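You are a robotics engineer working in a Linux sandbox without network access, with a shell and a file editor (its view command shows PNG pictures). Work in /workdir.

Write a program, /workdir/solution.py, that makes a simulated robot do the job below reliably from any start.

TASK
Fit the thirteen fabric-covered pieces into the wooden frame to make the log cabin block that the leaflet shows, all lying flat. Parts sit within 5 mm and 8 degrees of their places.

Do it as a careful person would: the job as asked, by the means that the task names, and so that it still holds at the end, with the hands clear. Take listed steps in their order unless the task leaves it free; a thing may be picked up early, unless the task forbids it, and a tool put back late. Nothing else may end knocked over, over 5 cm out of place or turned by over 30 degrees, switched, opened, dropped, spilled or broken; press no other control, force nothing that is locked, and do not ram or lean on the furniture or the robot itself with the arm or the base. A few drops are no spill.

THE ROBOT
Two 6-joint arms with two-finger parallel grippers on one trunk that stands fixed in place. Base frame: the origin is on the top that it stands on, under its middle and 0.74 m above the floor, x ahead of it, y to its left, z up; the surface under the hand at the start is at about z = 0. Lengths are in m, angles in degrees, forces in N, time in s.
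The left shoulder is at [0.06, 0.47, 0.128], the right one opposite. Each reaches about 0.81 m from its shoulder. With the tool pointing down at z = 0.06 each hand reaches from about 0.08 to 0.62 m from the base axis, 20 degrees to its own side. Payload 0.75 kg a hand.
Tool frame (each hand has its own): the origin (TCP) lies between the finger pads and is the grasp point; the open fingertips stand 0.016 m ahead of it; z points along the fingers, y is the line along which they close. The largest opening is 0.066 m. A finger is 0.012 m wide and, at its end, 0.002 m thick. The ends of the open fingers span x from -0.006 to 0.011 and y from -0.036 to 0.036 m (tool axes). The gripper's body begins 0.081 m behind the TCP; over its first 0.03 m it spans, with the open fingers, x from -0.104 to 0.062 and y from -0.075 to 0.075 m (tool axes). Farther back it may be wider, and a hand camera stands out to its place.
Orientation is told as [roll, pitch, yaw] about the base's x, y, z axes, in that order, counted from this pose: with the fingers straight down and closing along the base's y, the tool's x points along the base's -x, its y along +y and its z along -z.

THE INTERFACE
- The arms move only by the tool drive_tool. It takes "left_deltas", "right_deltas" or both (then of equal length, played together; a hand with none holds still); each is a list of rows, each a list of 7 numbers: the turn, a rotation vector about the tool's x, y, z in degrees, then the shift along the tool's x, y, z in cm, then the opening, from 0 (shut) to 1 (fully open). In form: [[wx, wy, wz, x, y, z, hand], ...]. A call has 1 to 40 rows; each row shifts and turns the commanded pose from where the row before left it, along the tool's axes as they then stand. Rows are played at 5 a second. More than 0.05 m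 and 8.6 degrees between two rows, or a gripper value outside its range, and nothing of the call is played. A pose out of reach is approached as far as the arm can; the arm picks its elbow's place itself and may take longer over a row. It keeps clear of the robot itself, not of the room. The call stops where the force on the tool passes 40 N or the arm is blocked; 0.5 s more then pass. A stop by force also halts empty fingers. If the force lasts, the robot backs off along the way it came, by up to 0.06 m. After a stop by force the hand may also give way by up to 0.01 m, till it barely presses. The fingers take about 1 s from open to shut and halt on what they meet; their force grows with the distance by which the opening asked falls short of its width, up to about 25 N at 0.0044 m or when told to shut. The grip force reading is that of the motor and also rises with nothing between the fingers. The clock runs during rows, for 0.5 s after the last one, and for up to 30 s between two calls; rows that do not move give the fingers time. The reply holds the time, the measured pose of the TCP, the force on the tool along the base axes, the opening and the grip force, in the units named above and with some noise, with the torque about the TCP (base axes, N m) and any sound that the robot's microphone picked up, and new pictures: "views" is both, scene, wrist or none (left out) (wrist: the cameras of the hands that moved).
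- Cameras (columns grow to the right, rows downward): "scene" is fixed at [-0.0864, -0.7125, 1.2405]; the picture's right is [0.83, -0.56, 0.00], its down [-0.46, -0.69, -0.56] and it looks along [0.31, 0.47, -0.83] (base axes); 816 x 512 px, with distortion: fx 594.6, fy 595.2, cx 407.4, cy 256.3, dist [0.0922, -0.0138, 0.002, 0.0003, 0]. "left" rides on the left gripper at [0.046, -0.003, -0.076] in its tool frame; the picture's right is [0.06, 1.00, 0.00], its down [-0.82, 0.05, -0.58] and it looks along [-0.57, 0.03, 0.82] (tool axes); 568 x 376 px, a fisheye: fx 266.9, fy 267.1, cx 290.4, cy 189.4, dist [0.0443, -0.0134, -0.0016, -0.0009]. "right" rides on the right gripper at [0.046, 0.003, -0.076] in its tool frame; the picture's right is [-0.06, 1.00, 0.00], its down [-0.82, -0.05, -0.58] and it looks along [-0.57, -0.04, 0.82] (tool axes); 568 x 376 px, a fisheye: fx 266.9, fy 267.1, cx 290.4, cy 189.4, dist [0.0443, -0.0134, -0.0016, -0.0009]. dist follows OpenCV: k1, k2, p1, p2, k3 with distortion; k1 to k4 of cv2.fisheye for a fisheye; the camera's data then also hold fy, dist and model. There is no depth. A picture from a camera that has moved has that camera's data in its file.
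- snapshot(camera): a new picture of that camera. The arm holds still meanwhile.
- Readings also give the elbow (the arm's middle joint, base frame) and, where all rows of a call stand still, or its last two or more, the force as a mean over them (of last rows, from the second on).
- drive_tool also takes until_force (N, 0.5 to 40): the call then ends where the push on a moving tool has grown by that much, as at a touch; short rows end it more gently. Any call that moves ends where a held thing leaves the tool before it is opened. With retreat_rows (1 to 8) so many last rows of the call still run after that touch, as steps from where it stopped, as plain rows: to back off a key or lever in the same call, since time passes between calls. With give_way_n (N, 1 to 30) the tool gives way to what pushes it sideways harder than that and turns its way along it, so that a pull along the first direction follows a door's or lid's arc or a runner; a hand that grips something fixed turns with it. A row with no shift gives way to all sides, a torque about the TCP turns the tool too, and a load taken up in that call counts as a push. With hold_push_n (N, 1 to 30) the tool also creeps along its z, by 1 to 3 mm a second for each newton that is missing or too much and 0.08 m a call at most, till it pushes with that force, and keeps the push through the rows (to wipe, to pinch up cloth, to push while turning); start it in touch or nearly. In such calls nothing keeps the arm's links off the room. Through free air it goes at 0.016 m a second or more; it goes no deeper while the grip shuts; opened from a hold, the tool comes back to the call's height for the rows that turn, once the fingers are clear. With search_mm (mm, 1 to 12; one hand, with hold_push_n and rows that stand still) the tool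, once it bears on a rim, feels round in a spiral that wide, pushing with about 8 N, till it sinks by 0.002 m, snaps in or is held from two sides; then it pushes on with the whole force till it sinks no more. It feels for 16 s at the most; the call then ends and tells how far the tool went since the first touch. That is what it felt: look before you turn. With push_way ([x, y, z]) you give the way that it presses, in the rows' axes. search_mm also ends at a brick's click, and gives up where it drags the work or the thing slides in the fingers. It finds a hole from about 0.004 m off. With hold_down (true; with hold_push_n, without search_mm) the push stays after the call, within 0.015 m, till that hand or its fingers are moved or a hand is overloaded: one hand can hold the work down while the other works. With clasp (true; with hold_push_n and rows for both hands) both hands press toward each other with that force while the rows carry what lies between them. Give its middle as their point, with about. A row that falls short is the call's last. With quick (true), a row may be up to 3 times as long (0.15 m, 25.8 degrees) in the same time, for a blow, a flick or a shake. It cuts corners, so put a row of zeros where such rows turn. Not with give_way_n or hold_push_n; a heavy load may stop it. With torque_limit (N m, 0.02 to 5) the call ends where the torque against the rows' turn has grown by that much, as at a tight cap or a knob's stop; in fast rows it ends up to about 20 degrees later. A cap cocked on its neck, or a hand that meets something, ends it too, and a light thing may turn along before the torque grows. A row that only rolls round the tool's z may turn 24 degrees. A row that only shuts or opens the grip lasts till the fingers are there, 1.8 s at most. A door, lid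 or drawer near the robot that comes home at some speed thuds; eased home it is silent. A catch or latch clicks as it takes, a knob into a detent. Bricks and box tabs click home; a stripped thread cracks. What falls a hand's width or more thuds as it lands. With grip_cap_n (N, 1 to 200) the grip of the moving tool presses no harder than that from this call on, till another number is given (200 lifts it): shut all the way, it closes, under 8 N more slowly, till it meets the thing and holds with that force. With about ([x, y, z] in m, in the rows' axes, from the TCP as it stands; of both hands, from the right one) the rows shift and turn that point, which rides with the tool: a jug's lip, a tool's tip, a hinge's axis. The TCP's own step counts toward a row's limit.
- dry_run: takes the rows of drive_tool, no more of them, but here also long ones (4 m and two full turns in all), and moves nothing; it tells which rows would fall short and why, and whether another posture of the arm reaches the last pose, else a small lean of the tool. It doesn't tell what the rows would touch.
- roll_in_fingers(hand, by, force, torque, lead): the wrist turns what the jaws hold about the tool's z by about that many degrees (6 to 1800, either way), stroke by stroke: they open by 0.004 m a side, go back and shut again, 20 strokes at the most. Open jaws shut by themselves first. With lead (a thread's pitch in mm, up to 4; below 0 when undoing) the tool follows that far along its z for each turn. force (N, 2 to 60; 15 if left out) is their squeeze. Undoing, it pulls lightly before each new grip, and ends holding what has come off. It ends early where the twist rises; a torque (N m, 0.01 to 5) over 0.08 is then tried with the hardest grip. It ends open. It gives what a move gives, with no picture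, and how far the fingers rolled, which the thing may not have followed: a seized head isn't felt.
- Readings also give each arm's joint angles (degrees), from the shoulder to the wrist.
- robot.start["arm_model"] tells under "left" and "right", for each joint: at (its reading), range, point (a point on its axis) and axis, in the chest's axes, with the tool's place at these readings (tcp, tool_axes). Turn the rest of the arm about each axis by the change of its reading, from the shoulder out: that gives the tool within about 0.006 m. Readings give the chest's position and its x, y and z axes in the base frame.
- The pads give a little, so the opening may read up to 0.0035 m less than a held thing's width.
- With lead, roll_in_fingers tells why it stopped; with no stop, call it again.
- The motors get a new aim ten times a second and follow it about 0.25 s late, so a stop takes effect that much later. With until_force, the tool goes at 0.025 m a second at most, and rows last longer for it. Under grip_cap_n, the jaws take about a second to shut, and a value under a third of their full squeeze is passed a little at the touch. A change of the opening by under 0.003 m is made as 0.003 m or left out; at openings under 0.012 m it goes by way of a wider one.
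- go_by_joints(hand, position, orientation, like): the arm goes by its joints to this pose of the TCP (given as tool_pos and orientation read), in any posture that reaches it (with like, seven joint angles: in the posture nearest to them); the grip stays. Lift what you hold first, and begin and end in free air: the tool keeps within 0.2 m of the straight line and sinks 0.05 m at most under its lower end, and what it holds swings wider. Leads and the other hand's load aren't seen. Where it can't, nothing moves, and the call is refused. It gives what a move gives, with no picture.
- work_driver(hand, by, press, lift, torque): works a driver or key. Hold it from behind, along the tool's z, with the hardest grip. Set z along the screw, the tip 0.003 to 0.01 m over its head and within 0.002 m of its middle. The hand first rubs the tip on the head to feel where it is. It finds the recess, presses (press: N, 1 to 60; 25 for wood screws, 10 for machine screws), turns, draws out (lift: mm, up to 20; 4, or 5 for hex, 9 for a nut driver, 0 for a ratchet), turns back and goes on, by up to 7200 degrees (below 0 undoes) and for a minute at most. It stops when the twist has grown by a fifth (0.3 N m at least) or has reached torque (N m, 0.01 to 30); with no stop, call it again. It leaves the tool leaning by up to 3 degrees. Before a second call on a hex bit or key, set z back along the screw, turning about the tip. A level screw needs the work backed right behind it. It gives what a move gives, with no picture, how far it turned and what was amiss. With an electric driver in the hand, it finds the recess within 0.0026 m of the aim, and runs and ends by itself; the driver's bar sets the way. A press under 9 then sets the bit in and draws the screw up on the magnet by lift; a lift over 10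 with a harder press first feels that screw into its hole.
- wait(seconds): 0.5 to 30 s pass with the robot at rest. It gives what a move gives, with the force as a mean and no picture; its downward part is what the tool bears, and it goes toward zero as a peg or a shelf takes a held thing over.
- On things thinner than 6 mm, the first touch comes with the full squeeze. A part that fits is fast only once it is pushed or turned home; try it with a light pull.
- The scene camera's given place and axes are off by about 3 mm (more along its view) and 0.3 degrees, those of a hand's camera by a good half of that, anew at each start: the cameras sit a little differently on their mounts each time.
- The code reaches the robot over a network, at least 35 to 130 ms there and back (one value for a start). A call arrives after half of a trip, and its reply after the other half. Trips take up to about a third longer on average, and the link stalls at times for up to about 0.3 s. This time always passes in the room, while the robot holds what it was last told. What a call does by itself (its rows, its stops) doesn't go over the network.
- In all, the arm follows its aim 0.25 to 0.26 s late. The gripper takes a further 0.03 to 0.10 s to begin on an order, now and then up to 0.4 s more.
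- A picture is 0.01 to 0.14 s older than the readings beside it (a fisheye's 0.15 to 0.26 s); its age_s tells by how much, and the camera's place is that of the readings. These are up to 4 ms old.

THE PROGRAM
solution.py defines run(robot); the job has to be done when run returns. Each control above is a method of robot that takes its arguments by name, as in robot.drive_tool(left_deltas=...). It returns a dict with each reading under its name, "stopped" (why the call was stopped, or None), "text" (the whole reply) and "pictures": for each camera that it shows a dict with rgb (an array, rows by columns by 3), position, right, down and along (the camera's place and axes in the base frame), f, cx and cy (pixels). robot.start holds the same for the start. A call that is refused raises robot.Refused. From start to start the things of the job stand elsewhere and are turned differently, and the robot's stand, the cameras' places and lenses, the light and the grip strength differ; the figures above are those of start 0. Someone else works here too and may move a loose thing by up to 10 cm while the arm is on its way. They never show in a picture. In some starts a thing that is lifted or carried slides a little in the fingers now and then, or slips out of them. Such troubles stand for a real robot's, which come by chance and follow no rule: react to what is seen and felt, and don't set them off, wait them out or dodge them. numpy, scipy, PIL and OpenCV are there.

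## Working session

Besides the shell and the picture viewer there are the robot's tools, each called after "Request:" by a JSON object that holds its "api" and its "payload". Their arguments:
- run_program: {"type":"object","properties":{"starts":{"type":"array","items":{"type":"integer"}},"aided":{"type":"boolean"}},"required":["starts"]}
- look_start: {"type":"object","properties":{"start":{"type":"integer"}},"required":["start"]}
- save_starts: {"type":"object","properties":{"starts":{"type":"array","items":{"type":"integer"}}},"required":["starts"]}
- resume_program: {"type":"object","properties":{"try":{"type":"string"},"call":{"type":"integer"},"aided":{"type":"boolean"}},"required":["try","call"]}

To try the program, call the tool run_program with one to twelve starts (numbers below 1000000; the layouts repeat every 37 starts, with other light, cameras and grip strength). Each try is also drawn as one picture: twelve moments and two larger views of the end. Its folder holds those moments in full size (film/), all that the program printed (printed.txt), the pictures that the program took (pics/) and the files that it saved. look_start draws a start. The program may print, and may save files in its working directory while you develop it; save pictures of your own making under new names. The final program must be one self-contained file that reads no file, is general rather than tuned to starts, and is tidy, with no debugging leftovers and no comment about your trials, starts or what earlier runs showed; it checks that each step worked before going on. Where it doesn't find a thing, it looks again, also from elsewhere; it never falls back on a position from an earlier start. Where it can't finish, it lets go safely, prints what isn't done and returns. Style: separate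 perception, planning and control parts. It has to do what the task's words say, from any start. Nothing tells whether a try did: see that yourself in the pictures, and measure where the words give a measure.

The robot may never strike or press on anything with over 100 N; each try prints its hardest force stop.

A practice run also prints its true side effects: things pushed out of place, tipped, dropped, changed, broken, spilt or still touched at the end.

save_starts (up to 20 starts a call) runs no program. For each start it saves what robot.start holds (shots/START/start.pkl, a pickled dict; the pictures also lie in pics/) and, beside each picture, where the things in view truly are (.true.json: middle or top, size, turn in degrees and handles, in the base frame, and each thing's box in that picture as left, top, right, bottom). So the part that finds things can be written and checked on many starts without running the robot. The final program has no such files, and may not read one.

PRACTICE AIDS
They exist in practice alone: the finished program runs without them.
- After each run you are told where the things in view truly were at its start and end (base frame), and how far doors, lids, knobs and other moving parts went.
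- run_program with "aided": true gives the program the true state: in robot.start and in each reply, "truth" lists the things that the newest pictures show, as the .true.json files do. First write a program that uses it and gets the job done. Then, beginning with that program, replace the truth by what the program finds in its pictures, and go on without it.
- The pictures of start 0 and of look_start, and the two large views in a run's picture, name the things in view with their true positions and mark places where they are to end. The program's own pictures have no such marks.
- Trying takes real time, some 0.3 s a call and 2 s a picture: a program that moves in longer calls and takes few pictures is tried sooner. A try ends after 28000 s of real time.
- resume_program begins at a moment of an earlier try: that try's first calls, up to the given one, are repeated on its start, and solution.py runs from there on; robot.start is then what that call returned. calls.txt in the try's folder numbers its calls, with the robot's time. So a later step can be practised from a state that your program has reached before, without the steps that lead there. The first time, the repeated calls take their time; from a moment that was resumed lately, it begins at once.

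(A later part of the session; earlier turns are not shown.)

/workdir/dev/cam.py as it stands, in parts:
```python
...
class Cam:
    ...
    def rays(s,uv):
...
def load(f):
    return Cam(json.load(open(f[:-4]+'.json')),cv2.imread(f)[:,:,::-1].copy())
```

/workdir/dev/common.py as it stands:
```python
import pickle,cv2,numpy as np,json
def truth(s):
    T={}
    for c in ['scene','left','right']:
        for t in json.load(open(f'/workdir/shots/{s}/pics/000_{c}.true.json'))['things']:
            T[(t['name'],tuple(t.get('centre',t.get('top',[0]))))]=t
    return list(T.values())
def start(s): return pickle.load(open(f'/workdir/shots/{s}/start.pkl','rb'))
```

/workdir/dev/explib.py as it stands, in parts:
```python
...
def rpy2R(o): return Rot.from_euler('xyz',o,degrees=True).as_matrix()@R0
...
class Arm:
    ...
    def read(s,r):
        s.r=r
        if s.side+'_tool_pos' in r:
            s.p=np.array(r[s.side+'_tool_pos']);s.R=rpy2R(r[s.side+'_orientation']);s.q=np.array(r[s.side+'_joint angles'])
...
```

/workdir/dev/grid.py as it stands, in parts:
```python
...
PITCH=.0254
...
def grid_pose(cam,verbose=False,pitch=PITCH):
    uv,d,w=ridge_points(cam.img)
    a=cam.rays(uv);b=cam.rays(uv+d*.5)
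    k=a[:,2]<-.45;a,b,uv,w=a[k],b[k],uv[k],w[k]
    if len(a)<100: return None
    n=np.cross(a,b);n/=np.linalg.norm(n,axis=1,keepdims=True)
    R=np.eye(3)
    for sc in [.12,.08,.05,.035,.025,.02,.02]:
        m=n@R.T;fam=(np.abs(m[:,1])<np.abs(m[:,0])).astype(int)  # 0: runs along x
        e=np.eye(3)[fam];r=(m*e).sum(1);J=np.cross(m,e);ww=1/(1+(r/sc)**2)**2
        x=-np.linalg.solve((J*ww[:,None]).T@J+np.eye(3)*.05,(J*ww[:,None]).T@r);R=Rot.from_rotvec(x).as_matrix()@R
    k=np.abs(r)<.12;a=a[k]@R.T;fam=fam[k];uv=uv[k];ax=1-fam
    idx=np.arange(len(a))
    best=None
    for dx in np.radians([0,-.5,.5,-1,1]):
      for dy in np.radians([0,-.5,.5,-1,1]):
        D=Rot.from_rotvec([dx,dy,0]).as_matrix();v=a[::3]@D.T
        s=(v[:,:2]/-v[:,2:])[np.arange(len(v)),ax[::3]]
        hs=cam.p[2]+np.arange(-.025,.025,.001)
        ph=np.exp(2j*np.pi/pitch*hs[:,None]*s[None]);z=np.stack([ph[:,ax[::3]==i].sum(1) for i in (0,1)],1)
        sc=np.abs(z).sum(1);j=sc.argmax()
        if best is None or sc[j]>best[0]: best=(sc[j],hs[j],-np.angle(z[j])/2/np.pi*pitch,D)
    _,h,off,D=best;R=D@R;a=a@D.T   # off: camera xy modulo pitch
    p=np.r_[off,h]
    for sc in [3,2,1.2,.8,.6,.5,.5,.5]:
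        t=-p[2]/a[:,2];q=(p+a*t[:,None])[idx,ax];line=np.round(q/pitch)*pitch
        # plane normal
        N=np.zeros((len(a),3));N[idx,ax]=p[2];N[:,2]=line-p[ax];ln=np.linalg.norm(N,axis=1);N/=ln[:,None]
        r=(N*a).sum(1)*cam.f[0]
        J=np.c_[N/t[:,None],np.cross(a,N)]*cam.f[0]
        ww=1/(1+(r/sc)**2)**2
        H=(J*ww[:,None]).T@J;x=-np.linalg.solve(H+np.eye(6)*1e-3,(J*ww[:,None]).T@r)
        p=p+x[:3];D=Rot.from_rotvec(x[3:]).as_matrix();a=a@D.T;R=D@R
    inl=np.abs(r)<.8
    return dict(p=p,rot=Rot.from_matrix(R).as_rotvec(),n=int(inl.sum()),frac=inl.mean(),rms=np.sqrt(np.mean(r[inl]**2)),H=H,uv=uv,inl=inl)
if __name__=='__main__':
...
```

Request:
{"api": "run_program", "payload": {"starts": [0,40,41,6,46,57,25,30,35,73], "aided": true}}

```text
start 0: the program ran to its end; ended at 58 s after 56 calls; force stops 0; side effects: none; picture: runs/008_start0/film.png
truly, at the start (base frame, m): block frame middle [0.35, -0.04, 0.01], turned -90.0 degrees; fabric square middle [0.393, 0.299, 0.016], turned 6.0 degrees; fabric square middle [0.031, -0.108, 0.01], turned -37.0 degrees; short fabric log middle [0.512, 0.351, 0.01], turned 5.0 degrees; short fabric log middle [0.312, -0.407, 0.016], turned -90.0 degrees; short fabric log middle [0.344, 0.365, 0.015], turned -83.0 degrees; short fabric log middle [0.361, -0.221, 0.016], turned -88.0 degrees; long fabric log middle [0.252, -0.478, 0.014], turned -94.0 degrees; long fabric log middle [0.213, -0.284, 0.014], turned -120.0 degrees; long fabric log middle [0.437, -0.318, 0.016], turned -15.0 degrees; long fabric log middle [0.197, 0.144, 0.01], turned -51.0 degrees; long fabric log middle [0.312, -0.273, 0.016], turned -90.0 degrees; long fabric log middle [0.505, 0.292,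 0.013], turned -169.0 degrees; long fabric log middle [0.352, 0.169, 0.016], turned -45.0 degrees; small design board middle [0.358, 0.23, 0.003], turned -85.0 degrees; large design board middle [0.34, -0.315, 0.003], turned -90.0 degrees
truly, at the end (base frame, m): block frame middle [0.35, -0.04, 0.01], turned -90.0 degrees; fabric square middle [0.393, 0.299, 0.016], turned 6.0 degrees; fabric square middle [0.031, -0.108, 0.01], turned -37.0 degrees; short fabric log middle [0.512, 0.351, 0.01], turned 5.0 degrees; short fabric log middle [0.312, -0.407, 0.016], turned -90.0 degrees; short fabric log middle [0.344, 0.365, 0.015], turned -83.0 degrees; short fabric log middle [0.361, -0.221, 0.016], turned -88.0 degrees; long fabric log middle [0.252, -0.478, 0.014], turned -94.0 degrees; long fabric log middle [0.213, -0.284, 0.014], turned -120.0 degrees; long fabric log middle [0.437, -0.318, 0.016], turned -15.0 degrees; long fabric log middle [0.197, 0.144, 0.01], turned -51.0 degrees; long fabric log middle [0.312, -0.273, 0.016], turned -90.0 degrees; long fabric log middle [0.505, 0.292, 0.013], turned -169.0 degrees; long fabric log middle [0.352, 0.169, 0.016], turned -45.0 degrees; large design board middle [0.34, -0.315, 0.003], turned -90.0 degrees; small design board middle [0.358, 0.23, 0.003], turned -85.0 degrees
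skip right hand would fall short: row 12, 13, 14, 15, 16 (row 12: the arm would meet the robot's body; short by 0.027 m and 3.0 degrees; no clear posture r

start 40: the program ran to its end; ended at 74 s after 69 calls; force stops 0; side effects: none; picture: runs/008_start40/film.png
truly, at the start (base frame, m): block frame middle [0.319, 0.045, 0.01], turned -91.0 degrees; fabric square middle [0.393, 0.344, 0.016], turned 146.0 degrees; fabric square middle [0.406, -0.173, 0.016], turned 68.0 degrees; short fabric log middle [0.176, 0.296, 0.01], turned -161.0 degrees; short fabric log middle [0.301, -0.306, 0.016], turned -89.0 degrees; short fabric log middle [0.427, 0.274, 0.014], turned 115.0 degrees; short fabric log middle [0.324, -0.183, 0.016], turned -38.0 degrees; long fabric log middle [0.206, -0.388, 0.01], turned -58.0 degrees; long fabric log middle [0.204, -0.162, 0.015], turned 31.0 degrees; long fabric log middle [0.475, -0.13, 0.01], turned 93.0 degrees; long fabric log middle [0.512, 0.451, 0.01], turned 72.0 degrees; long fabric log middle [0.14, -0.034, 0.01], turned -77.0 degrees; long fabric log middle [0.479, 0.028, 0.01], turned -86.0 degrees; long fabric log middle [0.26, 0.372, 0.016], turned -85.0 degrees; large design board middle [0.328, -0.213, 0.003], turned -89.0 degrees; small design board middle [0.327, 0.307, 0.003], turned -85.0 degrees
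truly, at the end (base frame, m): block frame middle [0.319, 0.045, 0.01], turned -91.0 degrees; fabric square middle [0.393, 0.344, 0.016], turned 146.0 degrees; fabric square middle [0.406, -0.173, 0.016], turned 68.0 degrees; short fabric log middle [0.176, 0.296, 0.01], turned -161.0 degrees; short fabric log middle [0.301, -0.306, 0.016], turned -89.0 degrees; short fabric log middle [0.427, 0.274, 0.014], turned 115.0 degrees; short fabric log middle [0.324, -0.183, 0.016], turned -38.0 degrees; long fabric log middle [0.206, -0.388, 0.01], turned -58.0 degrees; long fabric log middle [0.204, -0.162, 0.015], turned 31.0 degrees; long fabric log middle [0.475, -0.13, 0.01], turned 93.0 degrees; long fabric log middle [0.512, 0.451, 0.01], turned 72.0 degrees; long fabric log middle [0.14, -0.034, 0.01], turned -77.0 degrees; long fabric log middle [0.479, 0.028, 0.01], turned -86.0 degrees; long fabric log middle [0.26, 0.372, 0.016], turned -85.0 degrees; small design board middle [0.327, 0.307, 0.003], turned -85.0 degrees; large design board middle [0.328, -0.213, 0.003], turned -89.0 degrees

start 41: the program ran to its end; ended at 81 s after 64 calls; force stops 0; side effects: none; picture: runs/008_start41/film.png
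truly, at the start (base frame, m): block frame middle [0.322, -0.032, 0.01], turned -93.0 degrees; fabric square middle [0.166, 0.088, 0.01], turned -41.0 degrees; fabric square middle [0.423, -0.318, 0.016], turned 97.0 degrees; short fabric log middle [0.483, 0.248, 0.01], turned -43.0 degrees; short fabric log middle [0.321, -0.407, 0.016], turned -91.0 degrees; short fabric log middle [0.34, 0.155, 0.016], turned -90.0 degrees; short fabric log middle [0.435, -0.202, 0.016], turned -14.0 degrees; long fabric log middle [0.131, -0.221, 0.01], turned -1.0 degrees; long fabric log middle [0.224, -0.279, 0.015], turned 168.0 degrees; long fabric log middle [0.378, -0.37, 0.016], turned -91.0 degrees; long fabric log middle [0.418, 0.33, 0.016], turned -2.0 degrees; long fabric log middle [0.317, -0.243, 0.016], turned -85.0 degrees; long fabric log middle [0.396, 0.193, 0.016], turned -90.0 degrees; long fabric log middle [0.221, 0.351, 0.01], turned 75.0 degrees; large design board middle [0.35, -0.315, 0.003], turned -91.0 degrees; small design board middle [0.34, 0.235, 0.003], turned -90.0 degrees
truly, at the end (base frame, m): block frame middle [0.322, -0.032, 0.01], turned -93.0 degrees; fabric square middle [0.166, 0.088, 0.01], turned -41.0 degrees; fabric square middle [0.423, -0.318, 0.016], turned 97.0 degrees; short fabric log middle [0.483, 0.248, 0.01], turned -43.0 degrees; short fabric log middle [0.321, -0.407, 0.016], turned -91.0 degrees; short fabric log middle [0.34, 0.155, 0.016], turned -90.0 degrees; short fabric log middle [0.435, -0.202, 0.016], turned -14.0 degrees; long fabric log middle [0.131, -0.221, 0.01], turned -1.0 degrees; long fabric log middle [0.224, -0.279, 0.015], turned 168.0 degrees; long fabric log middle [0.378, -0.37,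 0.016], turned -91.0 degrees; long fabric log middle [0.418, 0.33, 0.016], turned -2.0 degrees; long fabric log middle [0.317, -0.243, 0.016], turned -85.0 degrees; long fabric log middle [0.396, 0.193, 0.016], turned -90.0 degrees; long fabric log middle [0.221, 0.351, 0.01], turned 75.0 degrees; large design board middle [0.35, -0.315, 0.003], turned -91.0 degrees; small design board middle [0.34, 0.235, 0.003], turned -90.0 degrees
skip right hand would fall short: row 20 (row 20: the arm would meet the robot's body; short by 0.017 m and 0.0 degrees; no clear posture reaches the last

start 6: the program ran to its end; ended at 70 s after 67 calls; force stops 0; side effects: none; picture: runs/008_start6/film.png
truly, at the start (base frame, m): block frame middle [0.28, 0.06, 0.01], turned -90.0 degrees; fabric square middle [0.427, 0.138, 0.01], turned 19.0 degrees; fabric square middle [0.358, -0.105, 0.016], turned 100.0 degrees; short fabric log middle [0.387, 0.446, 0.016], turned -141.0 degrees; short fabric log middle [0.262, -0.307, 0.016], turned -90.0 degrees; short fabric log middle [0.118, 0.187, 0.01], turned 24.0 degrees; short fabric log middle [0.318, -0.135, 0.016], turned -90.0 degrees; long fabric log middle [0.169, -0.227, 0.015], turned 2.0 degrees; long fabric log middle [0.093, -0.081, 0.01], turned -89.0 degrees; long fabric log middle [0.4, -0.201, 0.016], turned 52.0 degrees; long fabric log middle [0.323, 0.384, 0.016], turned -96.0 degrees; long fabric log middle [0.262, -0.173, 0.016], turned -90.0 degrees; long fabric log middle [0.421, 0.267, 0.014], turned 112.0 degrees; long fabric log middle [0.196, 0.368, 0.013], turned 59.0 degrees; log cabin leaflet middle [0.575, 0.033, 0.133], turned -90.0 degrees; large design board middle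 [0.29, -0.215, 0.003], turned -90.0 degrees
truly, at the end (base frame, m): block frame middle [0.28, 0.06, 0.01], turned -90.0 degrees; fabric square middle [0.427, 0.138, 0.01], turned 19.0 degrees; fabric square middle [0.358, -0.105, 0.016], turned 100.0 degrees; short fabric log middle [0.387, 0.446, 0.016], turned -141.0 degrees; short fabric log middle [0.262, -0.307, 0.016], turned -90.0 degrees; short fabric log middle [0.118, 0.187, 0.01], turned 24.0 degrees; short fabric log middle [0.318, -0.135, 0.016], turned -90.0 degrees; long fabric log middle [0.169, -0.227, 0.015], turned 2.0 degrees; long fabric log middle [0.093, -0.081, 0.01], turned -89.0 degrees; long fabric log middle [0.4, -0.201, 0.016], turned 52.0 degrees; long fabric log middle [0.323, 0.384, 0.016], turned -96.0 degrees; long fabric log middle [0.262, -0.173, 0.016], turned -90.0 degrees; long fabric log middle [0.421, 0.267, 0.014], turned 112.0 degrees; long fabric log middle [0.196, 0.368, 0.013], turned 59.0 degrees; small design board middle [0.317, 0.33, 0.003], turned -96.0 degrees; yellow t-shirt middle [0.471, -0.522, -0.001], its own corners (two of the hem, then the upper outer ends) [[0.239, -0.359, 0.002], [0.239, -0.692, 0.002], [0.583, -0.704, -0.087], [0.586, -0.273, 0.003]], the middle of its top edge [0.674, -0.525, 0.002], 100% lying open
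none [0.093, -0.081, 0.01]

start 46: the program ran to its end; ended at 73 s after 64 calls; force stops 0; side effects: none; picture: runs/008_start46/film.png
truly, at the start (base frame, m): block frame middle [0.33, -0.04, 0.01], turned -90.0 degrees; fabric square middle [0.188, 0.224, 0.01], turned 132.0 degrees; fabric square middle [0.338, -0.278, 0.016], turned -168.0 degrees; short fabric log middle [0.485, 0.313, 0.01], turned -120.0 degrees; short fabric log middle [0.333, -0.408, 0.016], turned -86.0 degrees; short fabric log middle [0.11, 0.163, 0.01], turned 153.0 degrees; short fabric log middle [0.428, -0.243, 0.016], turned -176.0 degrees; long fabric log middle [0.261, -0.411, 0.016], turned 96.0 degrees; long fabric log middle [0.164, -0.251, 0.01], turned 84.0 degrees; long fabric log middle [0.464, -0.305, 0.016], turned 163.0 degrees; long fabric log middle [0.376, 0.422, 0.01], turned 10.0 degrees; long fabric log middle [0.169, -0.085, 0.01], turned -102.0 degrees; long fabric log middle [0.396, 0.193, 0.016], turned -90.0 degrees; long fabric log middle [0.233, 0.346, 0.01], turned 91.0 degrees; small design board middle [0.34, 0.235, 0.003], turned -90.0 degrees; large design board middle [0.354, -0.314, 0.003], turned -86.0 degrees
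truly, at the end (base frame, m): block frame middle [0.33, -0.04, 0.01], turned -90.0 degrees; fabric square middle [0.188, 0.224, 0.01], turned 132.0 degrees; fabric square middle [0.338, -0.278, 0.016], turned -168.0 degrees; short fabric log middle [0.485, 0.313, 0.01], turned -120.0 degrees; short fabric log middle [0.333, -0.408, 0.016], turned -86.0 degrees; short fabric log middle [0.11, 0.163, 0.01], turned 153.0 degrees; short fabric log middle [0.428, -0.243, 0.016], turned -176.0 degrees; long fabric log middle [0.261, -0.411, 0.016], turned 96.0 degrees; long fabric log middle [0.164, -0.251, 0.01], turned 84.0 degrees; long fabric log middle [0.464, -0.305, 0.016], turned 163.0 degrees; long fabric log middle [0.376, 0.422, 0.01], turned 10.0 degrees; long fabric log middle [0.169, -0.085, 0.01], turned -102.0 degrees; long fabric log middle [0.396, 0.193, 0.016], turned -90.0 degrees; long fabric log middle [0.233, 0.346, 0.01], turned 91.0 degrees; large design board middle [0.354, -0.314, 0.003], turned -86.0 degrees; small design board middle [0.34, 0.235, 0.003], turned -90.0 degrees
skip left hand would fall short: row 16, 17 (row 16: the arm would meet the robot's body; short by 0.021 m and 2.0 degrees; no clear posture reaches the la

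start 57: the program ran to its end; ended at 64 s after 60 calls; force stops 0; side effects: none; picture: runs/008_start57/film.png
truly, at the start (base frame, m): block frame middle [0.335, -0.061, 0.01], turned -91.0 degrees; fabric square middle [0.194, 0.168, 0.01], turned -160.0 degrees; fabric square middle [0.435, -0.342, 0.016], turned -159.0 degrees; short fabric log middle [0.066, 0.226, 0.01], turned -121.0 degrees; short fabric log middle [0.419, -0.268, 0.016], turned -121.0 degrees; short fabric log middle [0.379, 0.137, 0.016], turned -142.0 degrees; short fabric log middle [0.326, -0.246, 0.016], turned -165.0 degrees; long fabric log middle [0.229, -0.376, 0.016], turned -86.0 degrees; long fabric log middle [0.239, -0.238, 0.016], turned -72.0 degrees; long fabric log middle [0.368, -0.37, 0.016], turned -90.0 degrees; long fabric log middle [0.413, 0.222, 0.016], turned 5.0 degrees; long fabric log middle [0.481, -0.251, 0.01], turned -88.0 degrees; long fabric log middle [0.479, 0.32, 0.014], turned -156.0 degrees; long fabric log middle [0.308, 0.275, 0.016], turned -94.0 degrees; small design board middle [0.362, 0.241, 0.003], turned -94.0 degrees; large design board middle [0.34, -0.315, 0.003], turned -90.0 degrees
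truly, at the end (base frame, m): block frame middle [0.335, -0.061, 0.01], turned -91.0 degrees; fabric square middle [0.194, 0.168, 0.01], turned -160.0 degrees; fabric square middle [0.435, -0.342, 0.016], turned -159.0 degrees; short fabric log middle [0.066, 0.226, 0.01], turned -121.0 degrees; short fabric log middle [0.419, -0.268, 0.016], turned -121.0 degrees; short fabric log middle [0.379, 0.137, 0.016], turned -142.0 degrees; short fabric log middle [0.326, -0.246, 0.016], turned -165.0 degrees; long fabric log middle [0.229, -0.376, 0.016], turned -86.0 degrees; long fabric log middle [0.239, -0.238, 0.016], turned -72.0 degrees; long fabric log middle [0.368, -0.37, 0.016], turned -90.0 degrees; long fabric log middle [0.413, 0.222, 0.016], turned 5.0 degrees; long fabric log middle [0.481, -0.251, 0.01], turned -88.0 degrees; long fabric log middle [0.479, 0.32, 0.014], turned -156.0 degrees; long fabric log middle [0.308, 0.275, 0.016], turned -94.0 degrees; large design board middle [0.34, -0.315, 0.003], turned -90.0 degrees; small design board middle [0.362, 0.241, 0.003], turned -94.0 degrees
skip left hand would fall short: row 16, 17, 18 (row 16: the arm would meet the robot's body; short by 0.019 m and 7.0 degrees; no clear posture reaches th

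start 25: the program ran to its end; ended at 75 s after 56 calls; force stops 0; side effects: none; picture: runs/008_start25/film.png
truly, at the start (base frame, m): block frame middle [0.298, 0.116, 0.01], turned -90.0 degrees; fabric square middle [0.398, 0.257, 0.01], turned 106.0 degrees; fabric square middle [0.271, -0.021, 0.013], turned -119.0 degrees; short fabric log middle [0.189, 0.645, 0.01], turned -150.0 degrees; short fabric log middle [0.245, -0.143, 0.016], turned 167.0 degrees; short fabric log middle [0.328, 0.308, 0.016], turned 163.0 degrees; short fabric log middle [0.345, -0.05, 0.016], turned 83.0 degrees; long fabric log middle [0.163, -0.261, 0.015], turned 30.0 degrees; long fabric log middle [0.065, -0.129, 0.01], turned -66.0 degrees; long fabric log middle [0.311, -0.22, 0.016], turned -92.0 degrees; long fabric log middle [0.463, 0.478, 0.01], turned 77.0 degrees; long fabric log middle [0.434, -0.133, 0.014], turned 178.0 degrees; long fabric log middle [0.188, 0.398, 0.01], turned 90.0 degrees; long fabric log middle [0.234, 0.415, 0.016], turned -90.0 degrees; yellow t-shirt middle [0.471, -0.472, -0.001], its own corners (two of the hem, then the upper outer ends) [[0.24, -0.308, 0.002], [0.24, -0.642, 0.002], [0.584, -0.654, -0.087], [0.586, -0.223, 0.003]], the middle of its top edge [0.674, -0.475, 0.002], 100% lying open; small design board middle [0.29, 0.385, 0.003], turned -90.0 degrees
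truly, at the end (base frame, m): block frame middle [0.298, 0.116, 0.01], turned -90.0 degrees; fabric square middle [0.398, 0.257, 0.01], turned 106.0 degrees; fabric square middle [0.271, -0.021, 0.013], turned -119.0 degrees; short fabric log middle [0.189, 0.645, 0.01], turned -150.0 degrees; short fabric log middle [0.245, -0.143, 0.016], turned 167.0 degrees; short fabric log middle [0.328, 0.308, 0.016], turned 163.0 degrees; short fabric log middle [0.345, -0.05, 0.016], turned 83.0 degrees; long fabric log middle [0.163, -0.261, 0.015], turned 30.0 degrees; long fabric log middle [0.065, -0.129, 0.01], turned -66.0 degrees; long fabric log middle [0.311, -0.22, 0.016], turned -92.0 degrees; long fabric log middle [0.463, 0.478, 0.01], turned 77.0 degrees; long fabric log middle [0.434, -0.133, 0.014], turned 178.0 degrees; long fabric log middle [0.188, 0.398, 0.01], turned 90.0 degrees; long fabric log middle [0.234, 0.415, 0.016], turned -90.0 degrees; small design board middle [0.29, 0.385, 0.003], turned -90.0 degrees; yellow t-shirt middle [0.471, -0.472, -0.001], its own corners (two of the hem, then the upper outer ends) [[0.24, -0.308, 0.002], [0.24, -0.642, 0.002], [0.584, -0.654, -0.087], [0.586, -0.223, 0.003]], the middle of its top edge [0.674, -0.475, 0.002], 100% lying open
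clock: 24.2
left_tool_pos: [0.2033, 0.4344, 0.1007]
left_orientation: [0.5, -0.2, -82.8]
left_force: [4.9, -3.9, 2.0]
left_moment: [0.01, -0.11, 0.09]
left_finger_gap: 0.066
left_gripper_force: 0.1
left_joint angles: [14.0, -37.8, 0.0, 147.5, 0.0, 69.8, -68.8]
left_elbow: [-0.0729, 0.5029, 0.402]
left hand out of reach, approached as far as the arm can: row 15 (row 15: the arm would meet the robot's body; short by 0.006 m and 3.0 degrees)
right_tool_pos: [0.3264, -0.4294, 0.2606]
right_orientation: [-0.1, 0.0, -0.4]
right_force: [-2.2, 0.1, -0.5]
right_moment: [0.06, 0.11, -0.1]
right_finger_gap: 0.066
right_gripper_force: 0.1
right_joint angles: [8.8, -16.7, 0.0, 101.4, -0.1, 95.4, 9.1]
right_elbow: [0.0309, -0.4741, 0.4319]
left joints allow a turn about the tool's z of: [100.0, -240.0]
chest position: [0.0001, -0.0001, 0.128]
chest axes: [[1.0, 0.0, 0.0], [0.0, 1.0, 0.0], [0.0, 0.0, 1.0]]
skip right hand would fall short: row 24, 25, 26, 27, 28, 29, 30, 31 (row 24: the arm would meet the robot's body; short by 0.016 m and 2.0 degrees; no cle

start 30: the program ran to its end; ended at 80 s after 72 calls; force stops 0; side effects: none; picture: runs/008_start30/film.png
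truly, at the start (base frame, m): block frame middle [0.348, -0.036, 0.01], turned -91.0 degrees; fabric square middle [0.117, 0.291, 0.01], turned 33.0 degrees; fabric square middle [0.42, -0.177, 0.014], turned -25.0 degrees; short fabric log middle [0.156, 0.15, 0.01], turned 127.0 degrees; short fabric log middle [0.423, -0.249, 0.016], turned -177.0 degrees; short fabric log middle [0.32, 0.498, 0.01], turned 51.0 degrees; short fabric log middle [0.413, -0.302, 0.016], turned -7.0 degrees; long fabric log middle [0.258, -0.414, 0.016], turned -91.0 degrees; long fabric log middle [0.132, -0.174, 0.01], turned -117.0 degrees; long fabric log middle [0.48, -0.286, 0.01], turned -87.0 degrees; long fabric log middle [0.481, 0.317, 0.01], turned -73.0 degrees; long fabric log middle [0.326, -0.266, 0.016], turned 108.0 degrees; long fabric log middle [0.475, 0.208, 0.014], turned -3.0 degrees; long fabric log middle [0.3, 0.207, 0.016], turned -125.0 degrees; small design board middle [0.34, 0.235, 0.003], turned -90.0 degrees; log cabin leaflet middle [0.621, -0.04, 0.133], turned -93.0 degrees
truly, at the end (base frame, m): block frame middle [0.348, -0.036, 0.01], turned -91.0 degrees; fabric square middle [0.117, 0.291, 0.01], turned 33.0 degrees; fabric square middle [0.42, -0.177, 0.014], turned -25.0 degrees; short fabric log middle [0.156, 0.15, 0.01], turned 127.0 degrees; short fabric log middle [0.423, -0.249, 0.016], turned -177.0 degrees; short fabric log middle [0.32, 0.498, 0.01], turned 51.0 degrees; short fabric log middle [0.413, -0.302, 0.016], turned -7.0 degrees; long fabric log middle [0.258, -0.414, 0.016], turned -91.0 degrees; long fabric log middle [0.132, -0.174, 0.01], turned -117.0 degrees; long fabric log middle [0.48, -0.286, 0.01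], turned -87.0 degrees; long fabric log middle [0.481, 0.317, 0.01], turned -73.0 degrees; long fabric log middle [0.326, -0.266, 0.016], turned 108.0 degrees; long fabric log middle [0.475, 0.208, 0.014], turned -3.0 degrees; long fabric log middle [0.3, 0.207, 0.016], turned -125.0 degrees; large design board middle [0.34, -0.315, 0.003], turned -90.0 degrees; small design board middle [0.34, 0.235, 0.003], turned -90.0 degrees
skip right hand would fall short: row 11 (row 11: the arm would meet the robot's body; short by 0.007 m and 1.0 degrees; no clear posture reaches the last

start 35: the program ran to its end; ended at 76 s after 64 calls; force stops 0; side effects: none; picture: runs/008_start35/film.png
truly, at the start (base frame, m): block frame middle [0.33, 0.06, 0.01], turned -90.0 degrees; fabric square middle [0.231, 0.346, 0.01], turned 175.0 degrees; fabric square middle [0.45, -0.169, 0.016], turned 42.0 degrees; short fabric log middle [0.546, 0.335, 0.01], turned 90.0 degrees; short fabric log middle [0.464, -0.232, 0.016], turned 12.0 degrees; short fabric log middle [0.439, 0.427, 0.016], turned 81.0 degrees; short fabric log middle [0.469, -0.063, 0.013], turned 93.0 degrees; long fabric log middle [0.083, -0.088, 0.01], turned 22.0 degrees; long fabric log middle [0.223, -0.372, 0.01], turned -58.0 degrees; long fabric log middle [0.383, -0.265, 0.016], turned -88.0 degrees; long fabric log middle [0.457, 0.311, 0.015], turned 27.0 degrees; long fabric log middle [0.323, -0.17, 0.016], turned -88.0 degrees; long fabric log middle [0.178, 0.232, 0.01], turned 91.0 degrees; long fabric log middle [0.303, 0.371, 0.016], turned -94.0 degrees; large design board middle [0.352, -0.211, 0.003], turned -88.0 degrees; log cabin leaflet middle [0.616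, 0.034, 0.133], turned -84.0 degrees
truly, at the end (base frame, m): block frame middle [0.33, 0.06, 0.01], turned -90.0 degrees; fabric square middle [0.231, 0.346, 0.01], turned 175.0 degrees; fabric square middle [0.45, -0.169, 0.016], turned 42.0 degrees; short fabric log middle [0.546, 0.335, 0.01], turned 90.0 degrees; short fabric log middle [0.464, -0.232, 0.016], turned 12.0 degrees; short fabric log middle [0.439, 0.427, 0.016], turned 81.0 degrees; short fabric log middle [0.469, -0.063, 0.013], turned 93.0 degrees; long fabric log middle [0.083, -0.088, 0.01], turned 22.0 degrees; long fabric log middle [0.223, -0.372, 0.01], turned -58.0 degrees; long fabric log middle [0.383, -0.265, 0.016], turned -88.0 degrees; long fabric log middle [0.457, 0.311, 0.015], turned 27.0 degrees; long fabric log middle [0.323, -0.17, 0.016], turned -88.0 degrees; long fabric log middle [0.178, 0.232, 0.01], turned 91.0 degrees; long fabric log middle [0.303, 0.371, 0.016], turned -94.0 degrees; small design board middle [0.357, 0.337, 0.003], turned -94.0 degrees; large design board middle [0.352, -0.211, 0.003], turned -88.0 degrees
skip right hand would fall short: row 15, 16, 17, 18, 19 (row 15: the arm would meet the robot's body; short by 0.022 m and 1.0 degrees; no clear posture r

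start 73: the program ran to its end; ended at 54 s after 52 calls; force stops 0; side effects: none; picture: runs/008_start73/film.png
truly, at the start (base frame, m): block frame middle [0.339, -0.034, 0.01], turned -95.0 degrees; fabric square middle [0.155, 0.113, 0.01], turned -17.0 degrees; fabric square middle [0.398, -0.223, 0.016], turned -45.0 degrees; short fabric log middle [0.384, 0.396, 0.01], turned -163.0 degrees; short fabric log middle [0.335, -0.411, 0.016], turned -92.0 degrees; short fabric log middle [0.34, 0.294, 0.016], turned -107.0 degrees; short fabric log middle [0.471, -0.295, 0.016], turned -94.0 degrees; long fabric log middle [0.243, -0.428, 0.015], turned -112.0 degrees; long fabric log middle [0.096, -0.245, 0.01], turned -78.0 degrees; long fabric log middle [0.392, -0.375, 0.016], turned -92.0 degrees; long fabric log middle [0.475, 0.358, 0.01], turned -53.0 degrees; long fabric log middle [0.338, -0.276, 0.016], turned -92.0 degrees; long fabric log middle [0.386, 0.194, 0.016], turned 159.0 degrees; long fabric log middle [0.257, 0.304, 0.016], turned 110.0 degrees; small design board middle [0.34, 0.235, 0.003], turned -90.0 degrees; large design board middle [0.365, -0.319, 0.003], turned -92.0 degrees
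truly, at the end (base frame, m): block frame middle [0.339, -0.034, 0.01], turned -95.0 degrees; fabric square middle [0.155, 0.113, 0.01], turned -17.0 degrees; short fabric log middle [0.384, 0.396, 0.01], turned -163.0 degrees; short fabric log middle [0.335, -0.411, 0.016], turned -92.0 degrees; short fabric log middle [0.34, 0.294, 0.016], turned -107.0 degrees; short fabric log middle [0.471, -0.295, 0.016], turned -94.0 degrees; long fabric log middle [0.243, -0.428, 0.015], turned -112.0 degrees; long fabric log middle [0.096, -0.245, 0.01], turned -78.0 degrees; long fabric log middle [0.392, -0.375, 0.016], turned -92.0 degrees; long fabric log middle [0.475, 0.358, 0.01], turned -53.0 degrees; long fabric log middle [0.338, -0.276, 0.016], turned -92.0 degrees; long fabric log middle [0.386, 0.194, 0.016], turned 159.0 degrees; long fabric log middle [0.257, 0.304, 0.016], turned 110.0 degrees; large design board middle [0.365, -0.319, 0.003], turned -92.0 degrees; small design board middle [0.34, 0.235, 0.003], turned -90.0 degrees; yellow t-shirt middle [0.521, -0.622, -0.001], its own corners (two of the hem, then the upper outer ends) [[0.289, -0.459, 0.002], [0.289, -0.792, 0.002], [0.633, -0.804, -0.087], [0.636, -0.373, 0.003]], the middle of its top edge [0.724, -0.625, 0.002], 100% lying open
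skip right hand would fall short: row 15 (row 15: the arm would meet the robot's body; short by 0.009 m and 3.0 degrees; no clear posture reaches the last
```

```bash
cd /workdir; du -sh runs; df -h . | tail -1
```

```text
463M	runs
/dev/vda        252G  2.0G   80G   3% /
```

```bash
cd /workdir
cd dev; cat > data.py <<'E'
import pickle,glob,os,numpy as np
from common import start
RUNS=['007_start2','007_start7']+['008_start%d'%s for s in (0,40,41,6,46,57,25,30,35,73)]
def dataset(run):
    L=pickle.load(open(f'/workdir/runs/{run}/log.pkl','rb'));last=L.pop()
    st=last.get('start') or start(int(run.split('start')[1]))
    return st,last['things'],L
E
python3 - <<'E'
import re
s=open('grid.py').read()
s=s.replace("""    for dx in np.radians([0,-.5,.5,-1,1]):
      for dy in np.radians([0,-.5,.5,-1,1]):
        D=Rot.from_rotvec([dx,dy,0]).as_matrix();v=a[::3]@D.T
        s=(v[:,:2]/-v[:,2:])[np.arange(len(v)),ax[::3]]
        hs=cam.p[2]+np.arange(-.025,.025,.001)
        ph=np.exp(2j*np.pi/pitch*hs[:,None]*s[None]);z=np.stack([ph[:,ax[::3]==i].sum(1) for i in (0,1)],1)""","""    st=max(1,len(a)//300);R00=R.copy()
    for dx,dy,dz in np.radians(list(__import__('itertools').product(np.arange(-2.4,2.5,.8),np.arange(-2.4,2.5,.8),[-.8,0,.8]))):
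      if 1:
        D=Rot.from_rotvec([dx,dy,dz]).as_matrix();v=a[::st]@D.T
        s=(v[:,:2]/-v[:,2:])[np.arange(len(v)),ax[::st]]
        hs=cam.p[2]+np.arange(-.02,.02,.002)
        ph=np.exp(2j*np.pi/pitch*hs[:,None]*s[None]);z=np.stack([ph[:,ax[::st]==i].sum(1) for i in (0,1)],1)""")
s=s.replace("H=H,uv=uv","d0=np.degrees(Rot.from_matrix(R@R00.T).as_rotvec()),H=H,uv=uv")
open('grid.py','w').write(s)
E
cat > an4.py <<'E'
from data import *; from grid import *; from kin import *; from explib import rpy2R
np.set_printoptions(suppress=True,linewidth=200,precision=2)
out={}
for run in RUNS:
    st,T,L=dataset(run);S=[];hist={s:[np.radians(np.array(st[s+'_joint angles'])[J])] for s in('left','right')}
    for e in L:
        r=e['r'];s=e['side'];q=np.radians(np.array(r[s+'_joint angles'])[J]);hist[s].append(q)
        if s in r['pictures']:
            c=Cam(r['pictures'][s]);g=grid_pose(c)
            if g is None or g['frac']<.8: print(run,s,e['tag'][0],g and (g['n'],round(g['frac'],2),g['d0']));continue
            S.append(dict(side=s,q=q,hist=np.array(hist[s]),p=np.array(r[s+'_tool_pos']),R=rpy2R(r[s+'_orientation']),cp=c.p,cR=c.R,gp=g['p'],rot=g['rot'],H=g['H'],d0=g['d0'],n=g['n'],aim=(e['cp'],e['cR'])))
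    out[run]=S
pickle.dump(out,open('/workdir/v/poses.pkl','wb'))
D=np.array([e['d0'] for S in out.values() for e in S]);print(len(D),D.mean(0),D.std(0),np.abs(D).max(0),np.percentile([e['n'] for S in out.values() for e in S],[0,5,50]))
E
time python3 an4.py
```

```text
008_start41 right s (959, np.float64(0.59), array([ 2.83, -1.56, -0.29]))
008_start41 right hover (2314, np.float64(0.78), array([ 1.1 , -0.09, -0.74]))
008_start41 right hover (1195, np.float64(0.77), array([ 2.48,  0.83, -0.13]))
008_start41 right hover (1438, np.float64(0.79), array([ 1.58,  0.27, -0.17]))
008_start6 left s (893, np.float64(0.38), array([-2.65, -1.56,  0.79]))
008_start6 left s (2102, np.float64(0.57), array([-3.91, -1.46,  1.03]))
008_start57 right hover (247, np.float64(0.38), array([-2.4,  3. , -1. ]))
008_start35 right hover (1326, np.float64(0.78), array([-1.95, -0.97,  0.76]))
210 [-0.04 -0.34  0.04] [1.9  1.18 0.63] [5.79 2.92 1.35] [ 352.  1404.9 2839. ]
real	0m14.527s
user	0m13.941s
sys	0m0.650s
```

```bash
cd /workdir/dev; python3 - <<'E'
s=open('grid.py').read()
s=s.replace("""    a=cam.rays(uv);b=cam.rays(uv+d*.5)
""","""    if len(uv)<100: return None
    from scipy.spatial import cKDTree
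    tr=cKDTree(uv);d1,j1=tr.query(uv+6*d);d2,j2=tr.query(uv-6*d)
    k=(d1<1.2)&(d2<1.2)&(np.abs((d[j1]*d).sum(1))>.95)&(np.abs((d[j2]*d).sum(1))>.95)
    d=(uv[j1]-uv[j2])[k]/12;uv=uv[k];w=w[k]
    a=cam.rays(uv);b=cam.rays(uv+d*.5)
""").replace("np.arange(-2.4,2.5,.8),np.arange(-2.4,2.5,.8),[-.8,0,.8]","np.arange(-1.6,1.7,.8),np.arange(-1.6,1.7,.8),[0]")
open('grid.py','w').write(s)
E
time python3 an4.py; cat > an5.py <<'E'
from data import *; from kin import *
from scipy.optimize import least_squares
np.set_printoptions(suppress=True,linewidth=200,precision=2)
P=pickle.load(open('/workdir/v/poses.pkl','rb'));PITCH=.0254
def tau(K,q):
    p,R,Jm,P=K.fk(q);m=[(P[2]+P[1])/2,(P[2]+P[4])/2,P[4]+R[:,2]*.09-R[:,0]*.01];w=[8,9,8];first=[1,2,5]
    return np.array([sum(Jm[3:,j]@np.cross(c-P[j],[0,0,-ww]) for c,ww,f in zip(m,w,first) if j<=f) for j in range(6)])
G=[]
for run,S in P.items():
    st,T,L=dataset(run);stand=np.array([t for t in T if 'frame' in t['name']][0]['centre'])
    for side in('left','right'):
        K=Kin(st,side);E=[e for e in S if e['side']==side]
        for e in E:
            q=K.ik(e['p'],e['R'],e['q']);p,R,Jm,_=K.fk(q)
            D=Rot.from_rotvec(e['rot']).as_matrix();d=e['gp']+D@(e['p']-e['cp'])-e['p']
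            d[:2]=(d[:2]-[.0145,.008]+PITCH/2)%PITCH-PITCH/2
            s=np.zeros(6)
            for a,b in zip(e['hist'][:-1],e['hist'][1:]): s=np.clip(s+(b-a)/np.radians(.5),-1,1)
            e.update(y=np.r_[d*1000,np.degrees(e['rot'])],J=Jm*np.r_[[17.45]*3,[1]*3][:,None],tau=tau(K,q),s=s,qq=q)
        G.append((run,side,E))
pickle.dump(G,open('/workdir/v/G.pkl','wb'))
for run,side,E in G[:6]:
    print(run,side)
    for e in E: print('  ',np.degrees(e['qq']).round(),e['y'].round(1),np.linalg.solve(e['J'],e['y']).round(1))
E
python3 an5.py | cut -c1-150 | head -42
```

```text
008_start40 right hover (608, np.float64(0.59), array([ 1.47, -0.19,  0.04]))
217 [-0.02 -0.   -0.02] [0.86 0.31 0.1 ] [3.5  1.17 0.42] [  95.   586.6 1758. ]
007_start2 left
   [51.  8. 74. -0. 99. 51.] [-9.3 -9.6  0.8 -4.1 -2.4  0.3] [ 1.6 -3.1  3.9  0.7 -5.5  2. ]
   [ 63. -12.  98.  10.  99.  64.] [ 12.3 -11.3  -0.2  -4.4  -1.4   1.2] [-1.7 -0.1 -0.   0.6 -4.3 -1.2]
   [  8. -17. 102.   1.  95.   8.] [-2.2 -0.6  0.5 -1.1 -4.6  0.5] [-0.1 -3.4  3.   0.4 -4.3  0.3]
   [ 72.  -6. 122.  -1.  64. -13.] [ 12.2 -10.9   0.4  -4.8  -0.9   0.7] [-2.  -0.5  0.5  0.7 -4.8 -1.5]
   [ 52.  12. 100.  -1.  68. -43.] [-7.1 -9.8  1.  -4.  -2.5  0.5] [ 1.5 -2.3  3.1  0.4 -5.4  1.9]
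   [ 47. -22. 138.  -0.  63. -24.] [-6.5 -8.6  0.7 -4.1 -2.7  0.5] [ 2.1 -3.2  2.4  0.8 -4.   2.3]
   [ 49.  -7. 123.  -0.  64.  41.] [-8.6 -9.3  0.4 -3.9 -2.7  0.6] [ 2.1 -2.7  2.9  0.6 -4.9  2.5]
   [ 26.  11. 101.   0.  68.  97.] [-4.  -6.4  0.5 -2.5 -3.9  0.7] [ 0.8 -3.   4.1  0.6 -5.7  1.3]
   [ 23. -31. 144.   0.  67.   1.] [-3.  -3.9  0.7 -2.5 -4.   0.7] [ 0.8 -4.2  2.5  0.7 -3.   1.2]
   [ 11.  11. 101.   1.  68.  73.] [-2.8 -2.3  0.4 -1.3 -4.5  0.7] [ 0.2 -3.3  4.5  0.5 -6.   0.7]
007_start2 right
   [51.  9. 73.  0. 98. 51.] [ 0.8  5.2  0.8  0.  -0.3  1.4] [ 0.5  0.8 -1.3 -0.2  0.3 -1. ]
   [ 63. -12.  98.  10.  99.  64.] [ 1.2  4.5  0.9  0.5 -0.2  1.3] [ 0.3  0.7 -0.9 -0.1 -0.1 -1.1]
   [  8. -17. 102.   1.  95.   8.] [-0.3  3.9 -0.3 -0.2 -0.5  1.4] [ 1.  -0.2  0.3 -0.3 -0.5 -0.4]
   [ 65. -10. 127.  -0.  64. -50.] [-0.1  0.1  0.6  0.6 -0.3  1.5] [ 0.  -0.5  0.4  0.  -0.6 -1.5]
   [ 47.  -7. 123.  -0.  64. -43.] [-0.5  1.2  0.3  0.4 -0.4  1.5] [ 0.3 -0.3  0.3 -0.1 -0.5 -1.2]
   [ 48.   9. 104.  -0.  68. -42.] [-0.5  0.7  0.7  0.3 -0.5  1.5] [ 0.2 -0.3  0.3 -0.2 -0.5 -1.2]
   [ 32.  17.  91.   0.  72. -62.] [-0.4  0.4  0.5  0.3 -0.5  1.5] [ 0.1 -0.4  0.6 -0.  -0.7 -1.5]
   [ 29. -19. 134.   1.  64. -61.] [-0.9  0.3  0.3  0.2 -0.5  1.5] [ 0.2 -0.5  0.4 -0.1 -0.4 -1.3]
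007_start7 left
   [51.  8. 74. -0. 98. 51.] [ 0.5  2.1 -0.1  0.5 -1.5 -2. ] [ 0.5 -0.7  1.  -1.5 -0.9 -1.7]
   [ 63. -13.  99.  10.  99.  64.] [ 1.3  2.1 -1.1 -0.3 -1.5 -1.9] [ 0.5 -0.6  0.6 -1.4 -0.6 -1.6]
   [  8. -17. 102.   1.  95.   8.] [ 0.8  5.4  0.5  1.4 -0.8 -2. ] [-0.  -0.3  0.2 -1.5 -0.4 -2.2]
   [ 76.   8. 106.  -1.  67.   4.] [ 1.8  1.3 -0.4 -0.2 -1.3 -2.7] [ 0.3 -0.5  0.7 -1.3 -0.8 -1.8]
   [ 52.  -9. 126.  -0.  64. -13.] [ 2.9  2.   0.1  0.4 -1.3 -2.8] [ 0.2 -0.3  0.3 -1.4 -0.5 -2. ]
   [ 48. -33. 145.  -0.  68.  53.] [ 1.4  2.4  0.4  0.4 -1.7 -2.8] [ 0.9 -0.9  0.5 -1.6 -0.3 -1.3]
   [ 36.  13.  97.   0.  69. 123.] [-0.7 -0.2 -0.5  1.  -1.4 -2.5] [ 0.8 -0.4  0.7 -1.7 -0.8 -1.1]
   [23. 21. 86.  0. 73. 85.] [-0.9  1.3  0.2  1.1 -1.1 -2.6] [ 0.5 -0.6  1.  -1.5 -0.9 -1.6]
   [  3. -11. 127.   1.  64.  -5.] [ 0.3  4.5  0.3  1.5 -0.6 -2.7] [ 0.1 -0.4  0.3 -1.7 -0.4 -1.9]
007_start7 right
   [51.  9. 74.  0. 98. 51.] [  2.3 -10.3  -0.7  -0.4  -4.2   2.9] [ 0.6 -3.1  4.3 -3.6 -3.5 -2.8]
   [ 63. -13.  99.  11.  99.  64.] [  3.1 -10.9  -3.2   1.3  -4.    2.5] [ 0.7 -3.2  3.2 -3.3 -2.5 -2.6]
   [  8. -17. 102.   1.  95.   8.] [ 4.5  2.1  1.  -2.9 -3.1  3. ] [ 2.8 -0.8  0.5 -3.3 -2.3 -0.6]
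   [ 73.  -3. 119.  -0.  64. -47.] [ -1.3 -11.9  -1.    1.5  -3.5   4.8] [ 1.4 -3.5  4.3 -3.2 -3.3 -1.9]
   [ 62. -32. 144.  -0.  67. -25.] [ 1.6 12.   0.1  1.  -3.9  4.6] [ 4.9  0.5 -0.3 -3.3 -2.9  1.5]
   [ 44.   8. 105.   1.  67. -48.] [ 0.4  9.5 -0.6 -0.3 -4.1  4.6] [ 2.6 -0.4  0.7 -3.3 -3.  -0.6]
   [ 45.  23.  81.   0.  75. -46.] [ 0.1 11.  -1.  -0.5 -4.2  4.1] [ 2.4 -0.2  0.5 -3.5 -2.9 -1. ]
   [  41.   49.   37.    0.   94. -106.] [-0.2  8.3 -1.2  0.1 -4.4  3.1] [ 1.7 -2.7  5.3 -2.9 -5.9 -1.6]
   [  29.   32.   69.    1.   79. -128.] [ 1.5  6.4 -0.8 -1.4 -3.9  3.9] [ 1.8 -1.   1.9 -3.2 -3.6 -1.5]
   [ 29.  -3. 118.   1.  64. -63.] [ 2.1  7.  -0.2 -1.5 -3.9  4.7] [ 2.9 -0.7  0.8 -3.5 -2.8 -0.3]
008_start0 left
real	0m8.463s
user	0m8.080s
sys	0m0.576s
```

```bash
cd /workdir/dev; cat > an6.py <<'E'
from data import *
from scipy.optimize import minimize
np.set_printoptions(suppress=True,linewidth=200,precision=2)
G=pickle.load(open('/workdir/v/G.pkl','rb'))
def skew(v): return np.array([[0,-v[2],v[1]],[v[2],0,-v[0]],[-v[1],v[0],0]])
for run,side,E in G:
    prev=None
    for e in E:
        if prev is not None: e['y'][:2]+=np.round((prev[:2]-e['y'][:2])/25.4)*25.4
        prev=e['y']
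Z=np.zeros((3,3));I=np.eye(3)
def feats(e):
    R=e['R'];Jm=e['J'];q=e['qq']
    return dict(off=Jm,world=np.vstack([I,Z]),mountp=np.vstack([R,Z]),toolrot=np.vstack([Z,R]),sag=(Jm*e['tau'])[:,[1,2,3,4]],play=Jm*e['s'],
      gain=Jm*(q-[.8,0,1.8,0,1.2,0]),harm=np.hstack([Jm*np.sin(q),Jm*np.cos(q)]),baserot=np.vstack([-skew(e['p']-[.06,.47*np.sign(e['side']=='left' or -1),0])*17.45,I]))
names=list(feats(G[0][2][0]));size={k:v.shape[1] for k,v in feats(G[0][2][0]).items()}
X=[(np.vstack([np.hstack(list(feats(e).values())) for e in E]),np.concatenate([e['y'] for e in E])) for _,_,E in G]
def prior(h):
    sd=np.concatenate([np.exp(h[:6]),np.exp(h[[6,6,7]]),*[np.full(size[k],np.exp(h[8+i])) for i,k in enumerate(names[2:])]]);return sd
def nll(h):
    sd=prior(h);t=0
    for A,y in X:
        C=(A*sd**2)@A.T+np.diag(np.tile(np.exp(2*h[[-4,-4,-3,-2,-2,-1]]),len(y)//6));Lc=np.linalg.cholesky(C)
        t+=.5*(np.linalg.solve(Lc,y)**2).sum()+np.log(np.diag(Lc)).sum()
    return t
h=np.log([1,1,1,2,2,2,5,1,1.5,.5,.2,.1,.2,.2,.1,.4,.4,.06,.06]);r=minimize(nll,h,method='L-BFGS-B',bounds=[(-5,3)]*len(h));h=r.x
print(r.fun,'off',np.exp(h[:6]),'world',np.exp(h[6:8]),dict(zip(names[2:],np.exp(h[8:-4]).round(2))),'noise',np.exp(h[-4:]))
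sd=prior(h);W=[]
for (A,y),(run,side,E) in zip(X,G):
    C=(A*sd**2)@A.T+np.diag(np.tile(np.exp(2*h[[-4,-4,-3,-2,-2,-1]]),len(y)//6));w=sd**2*(A.T@np.linalg.solve(C,y));W.append(w)
    print(run[4:],side[0],w[:9],w[9:15],'play',w[19:25])
print(np.mean(W,0)[15:19],np.mean(W,0)[19:25])
E
time python3 an6.py | cut -c1-200
```

```text
Traceback (most recent call last):
  File "/workdir/dev/an6.py", line 16, in <module>
    names=list(feats(G[0][2][0]));size={k:v.shape[1] for k,v in feats(G[0][2][0]).items()}
               ~~~~~^^^^^^^^^^^^
  File "/workdir/dev/an6.py", line 15, in feats
    gain=Jm*(q-[.8,0,1.8,0,1.2,0]),harm=np.hstack([Jm*np.sin(q),Jm*np.cos(q)]),baserot=np.vstack([-skew(e['p']-[.06,.47*np.sign(e['side']=='left' or -1),0])*17.45,I]))
                                                                                                                        ~~~~~~~^^^^^^^^^^^^^^^^^^^^^^^^^
numpy._core._exceptions._UFuncNoLoopError: ufunc 'sign' did not contain a loop with signature matching types <class 'numpy.dtypes.BoolDType'> -> None

real	0m0.328s
user	0m0.473s
sys	0m0.028s
```

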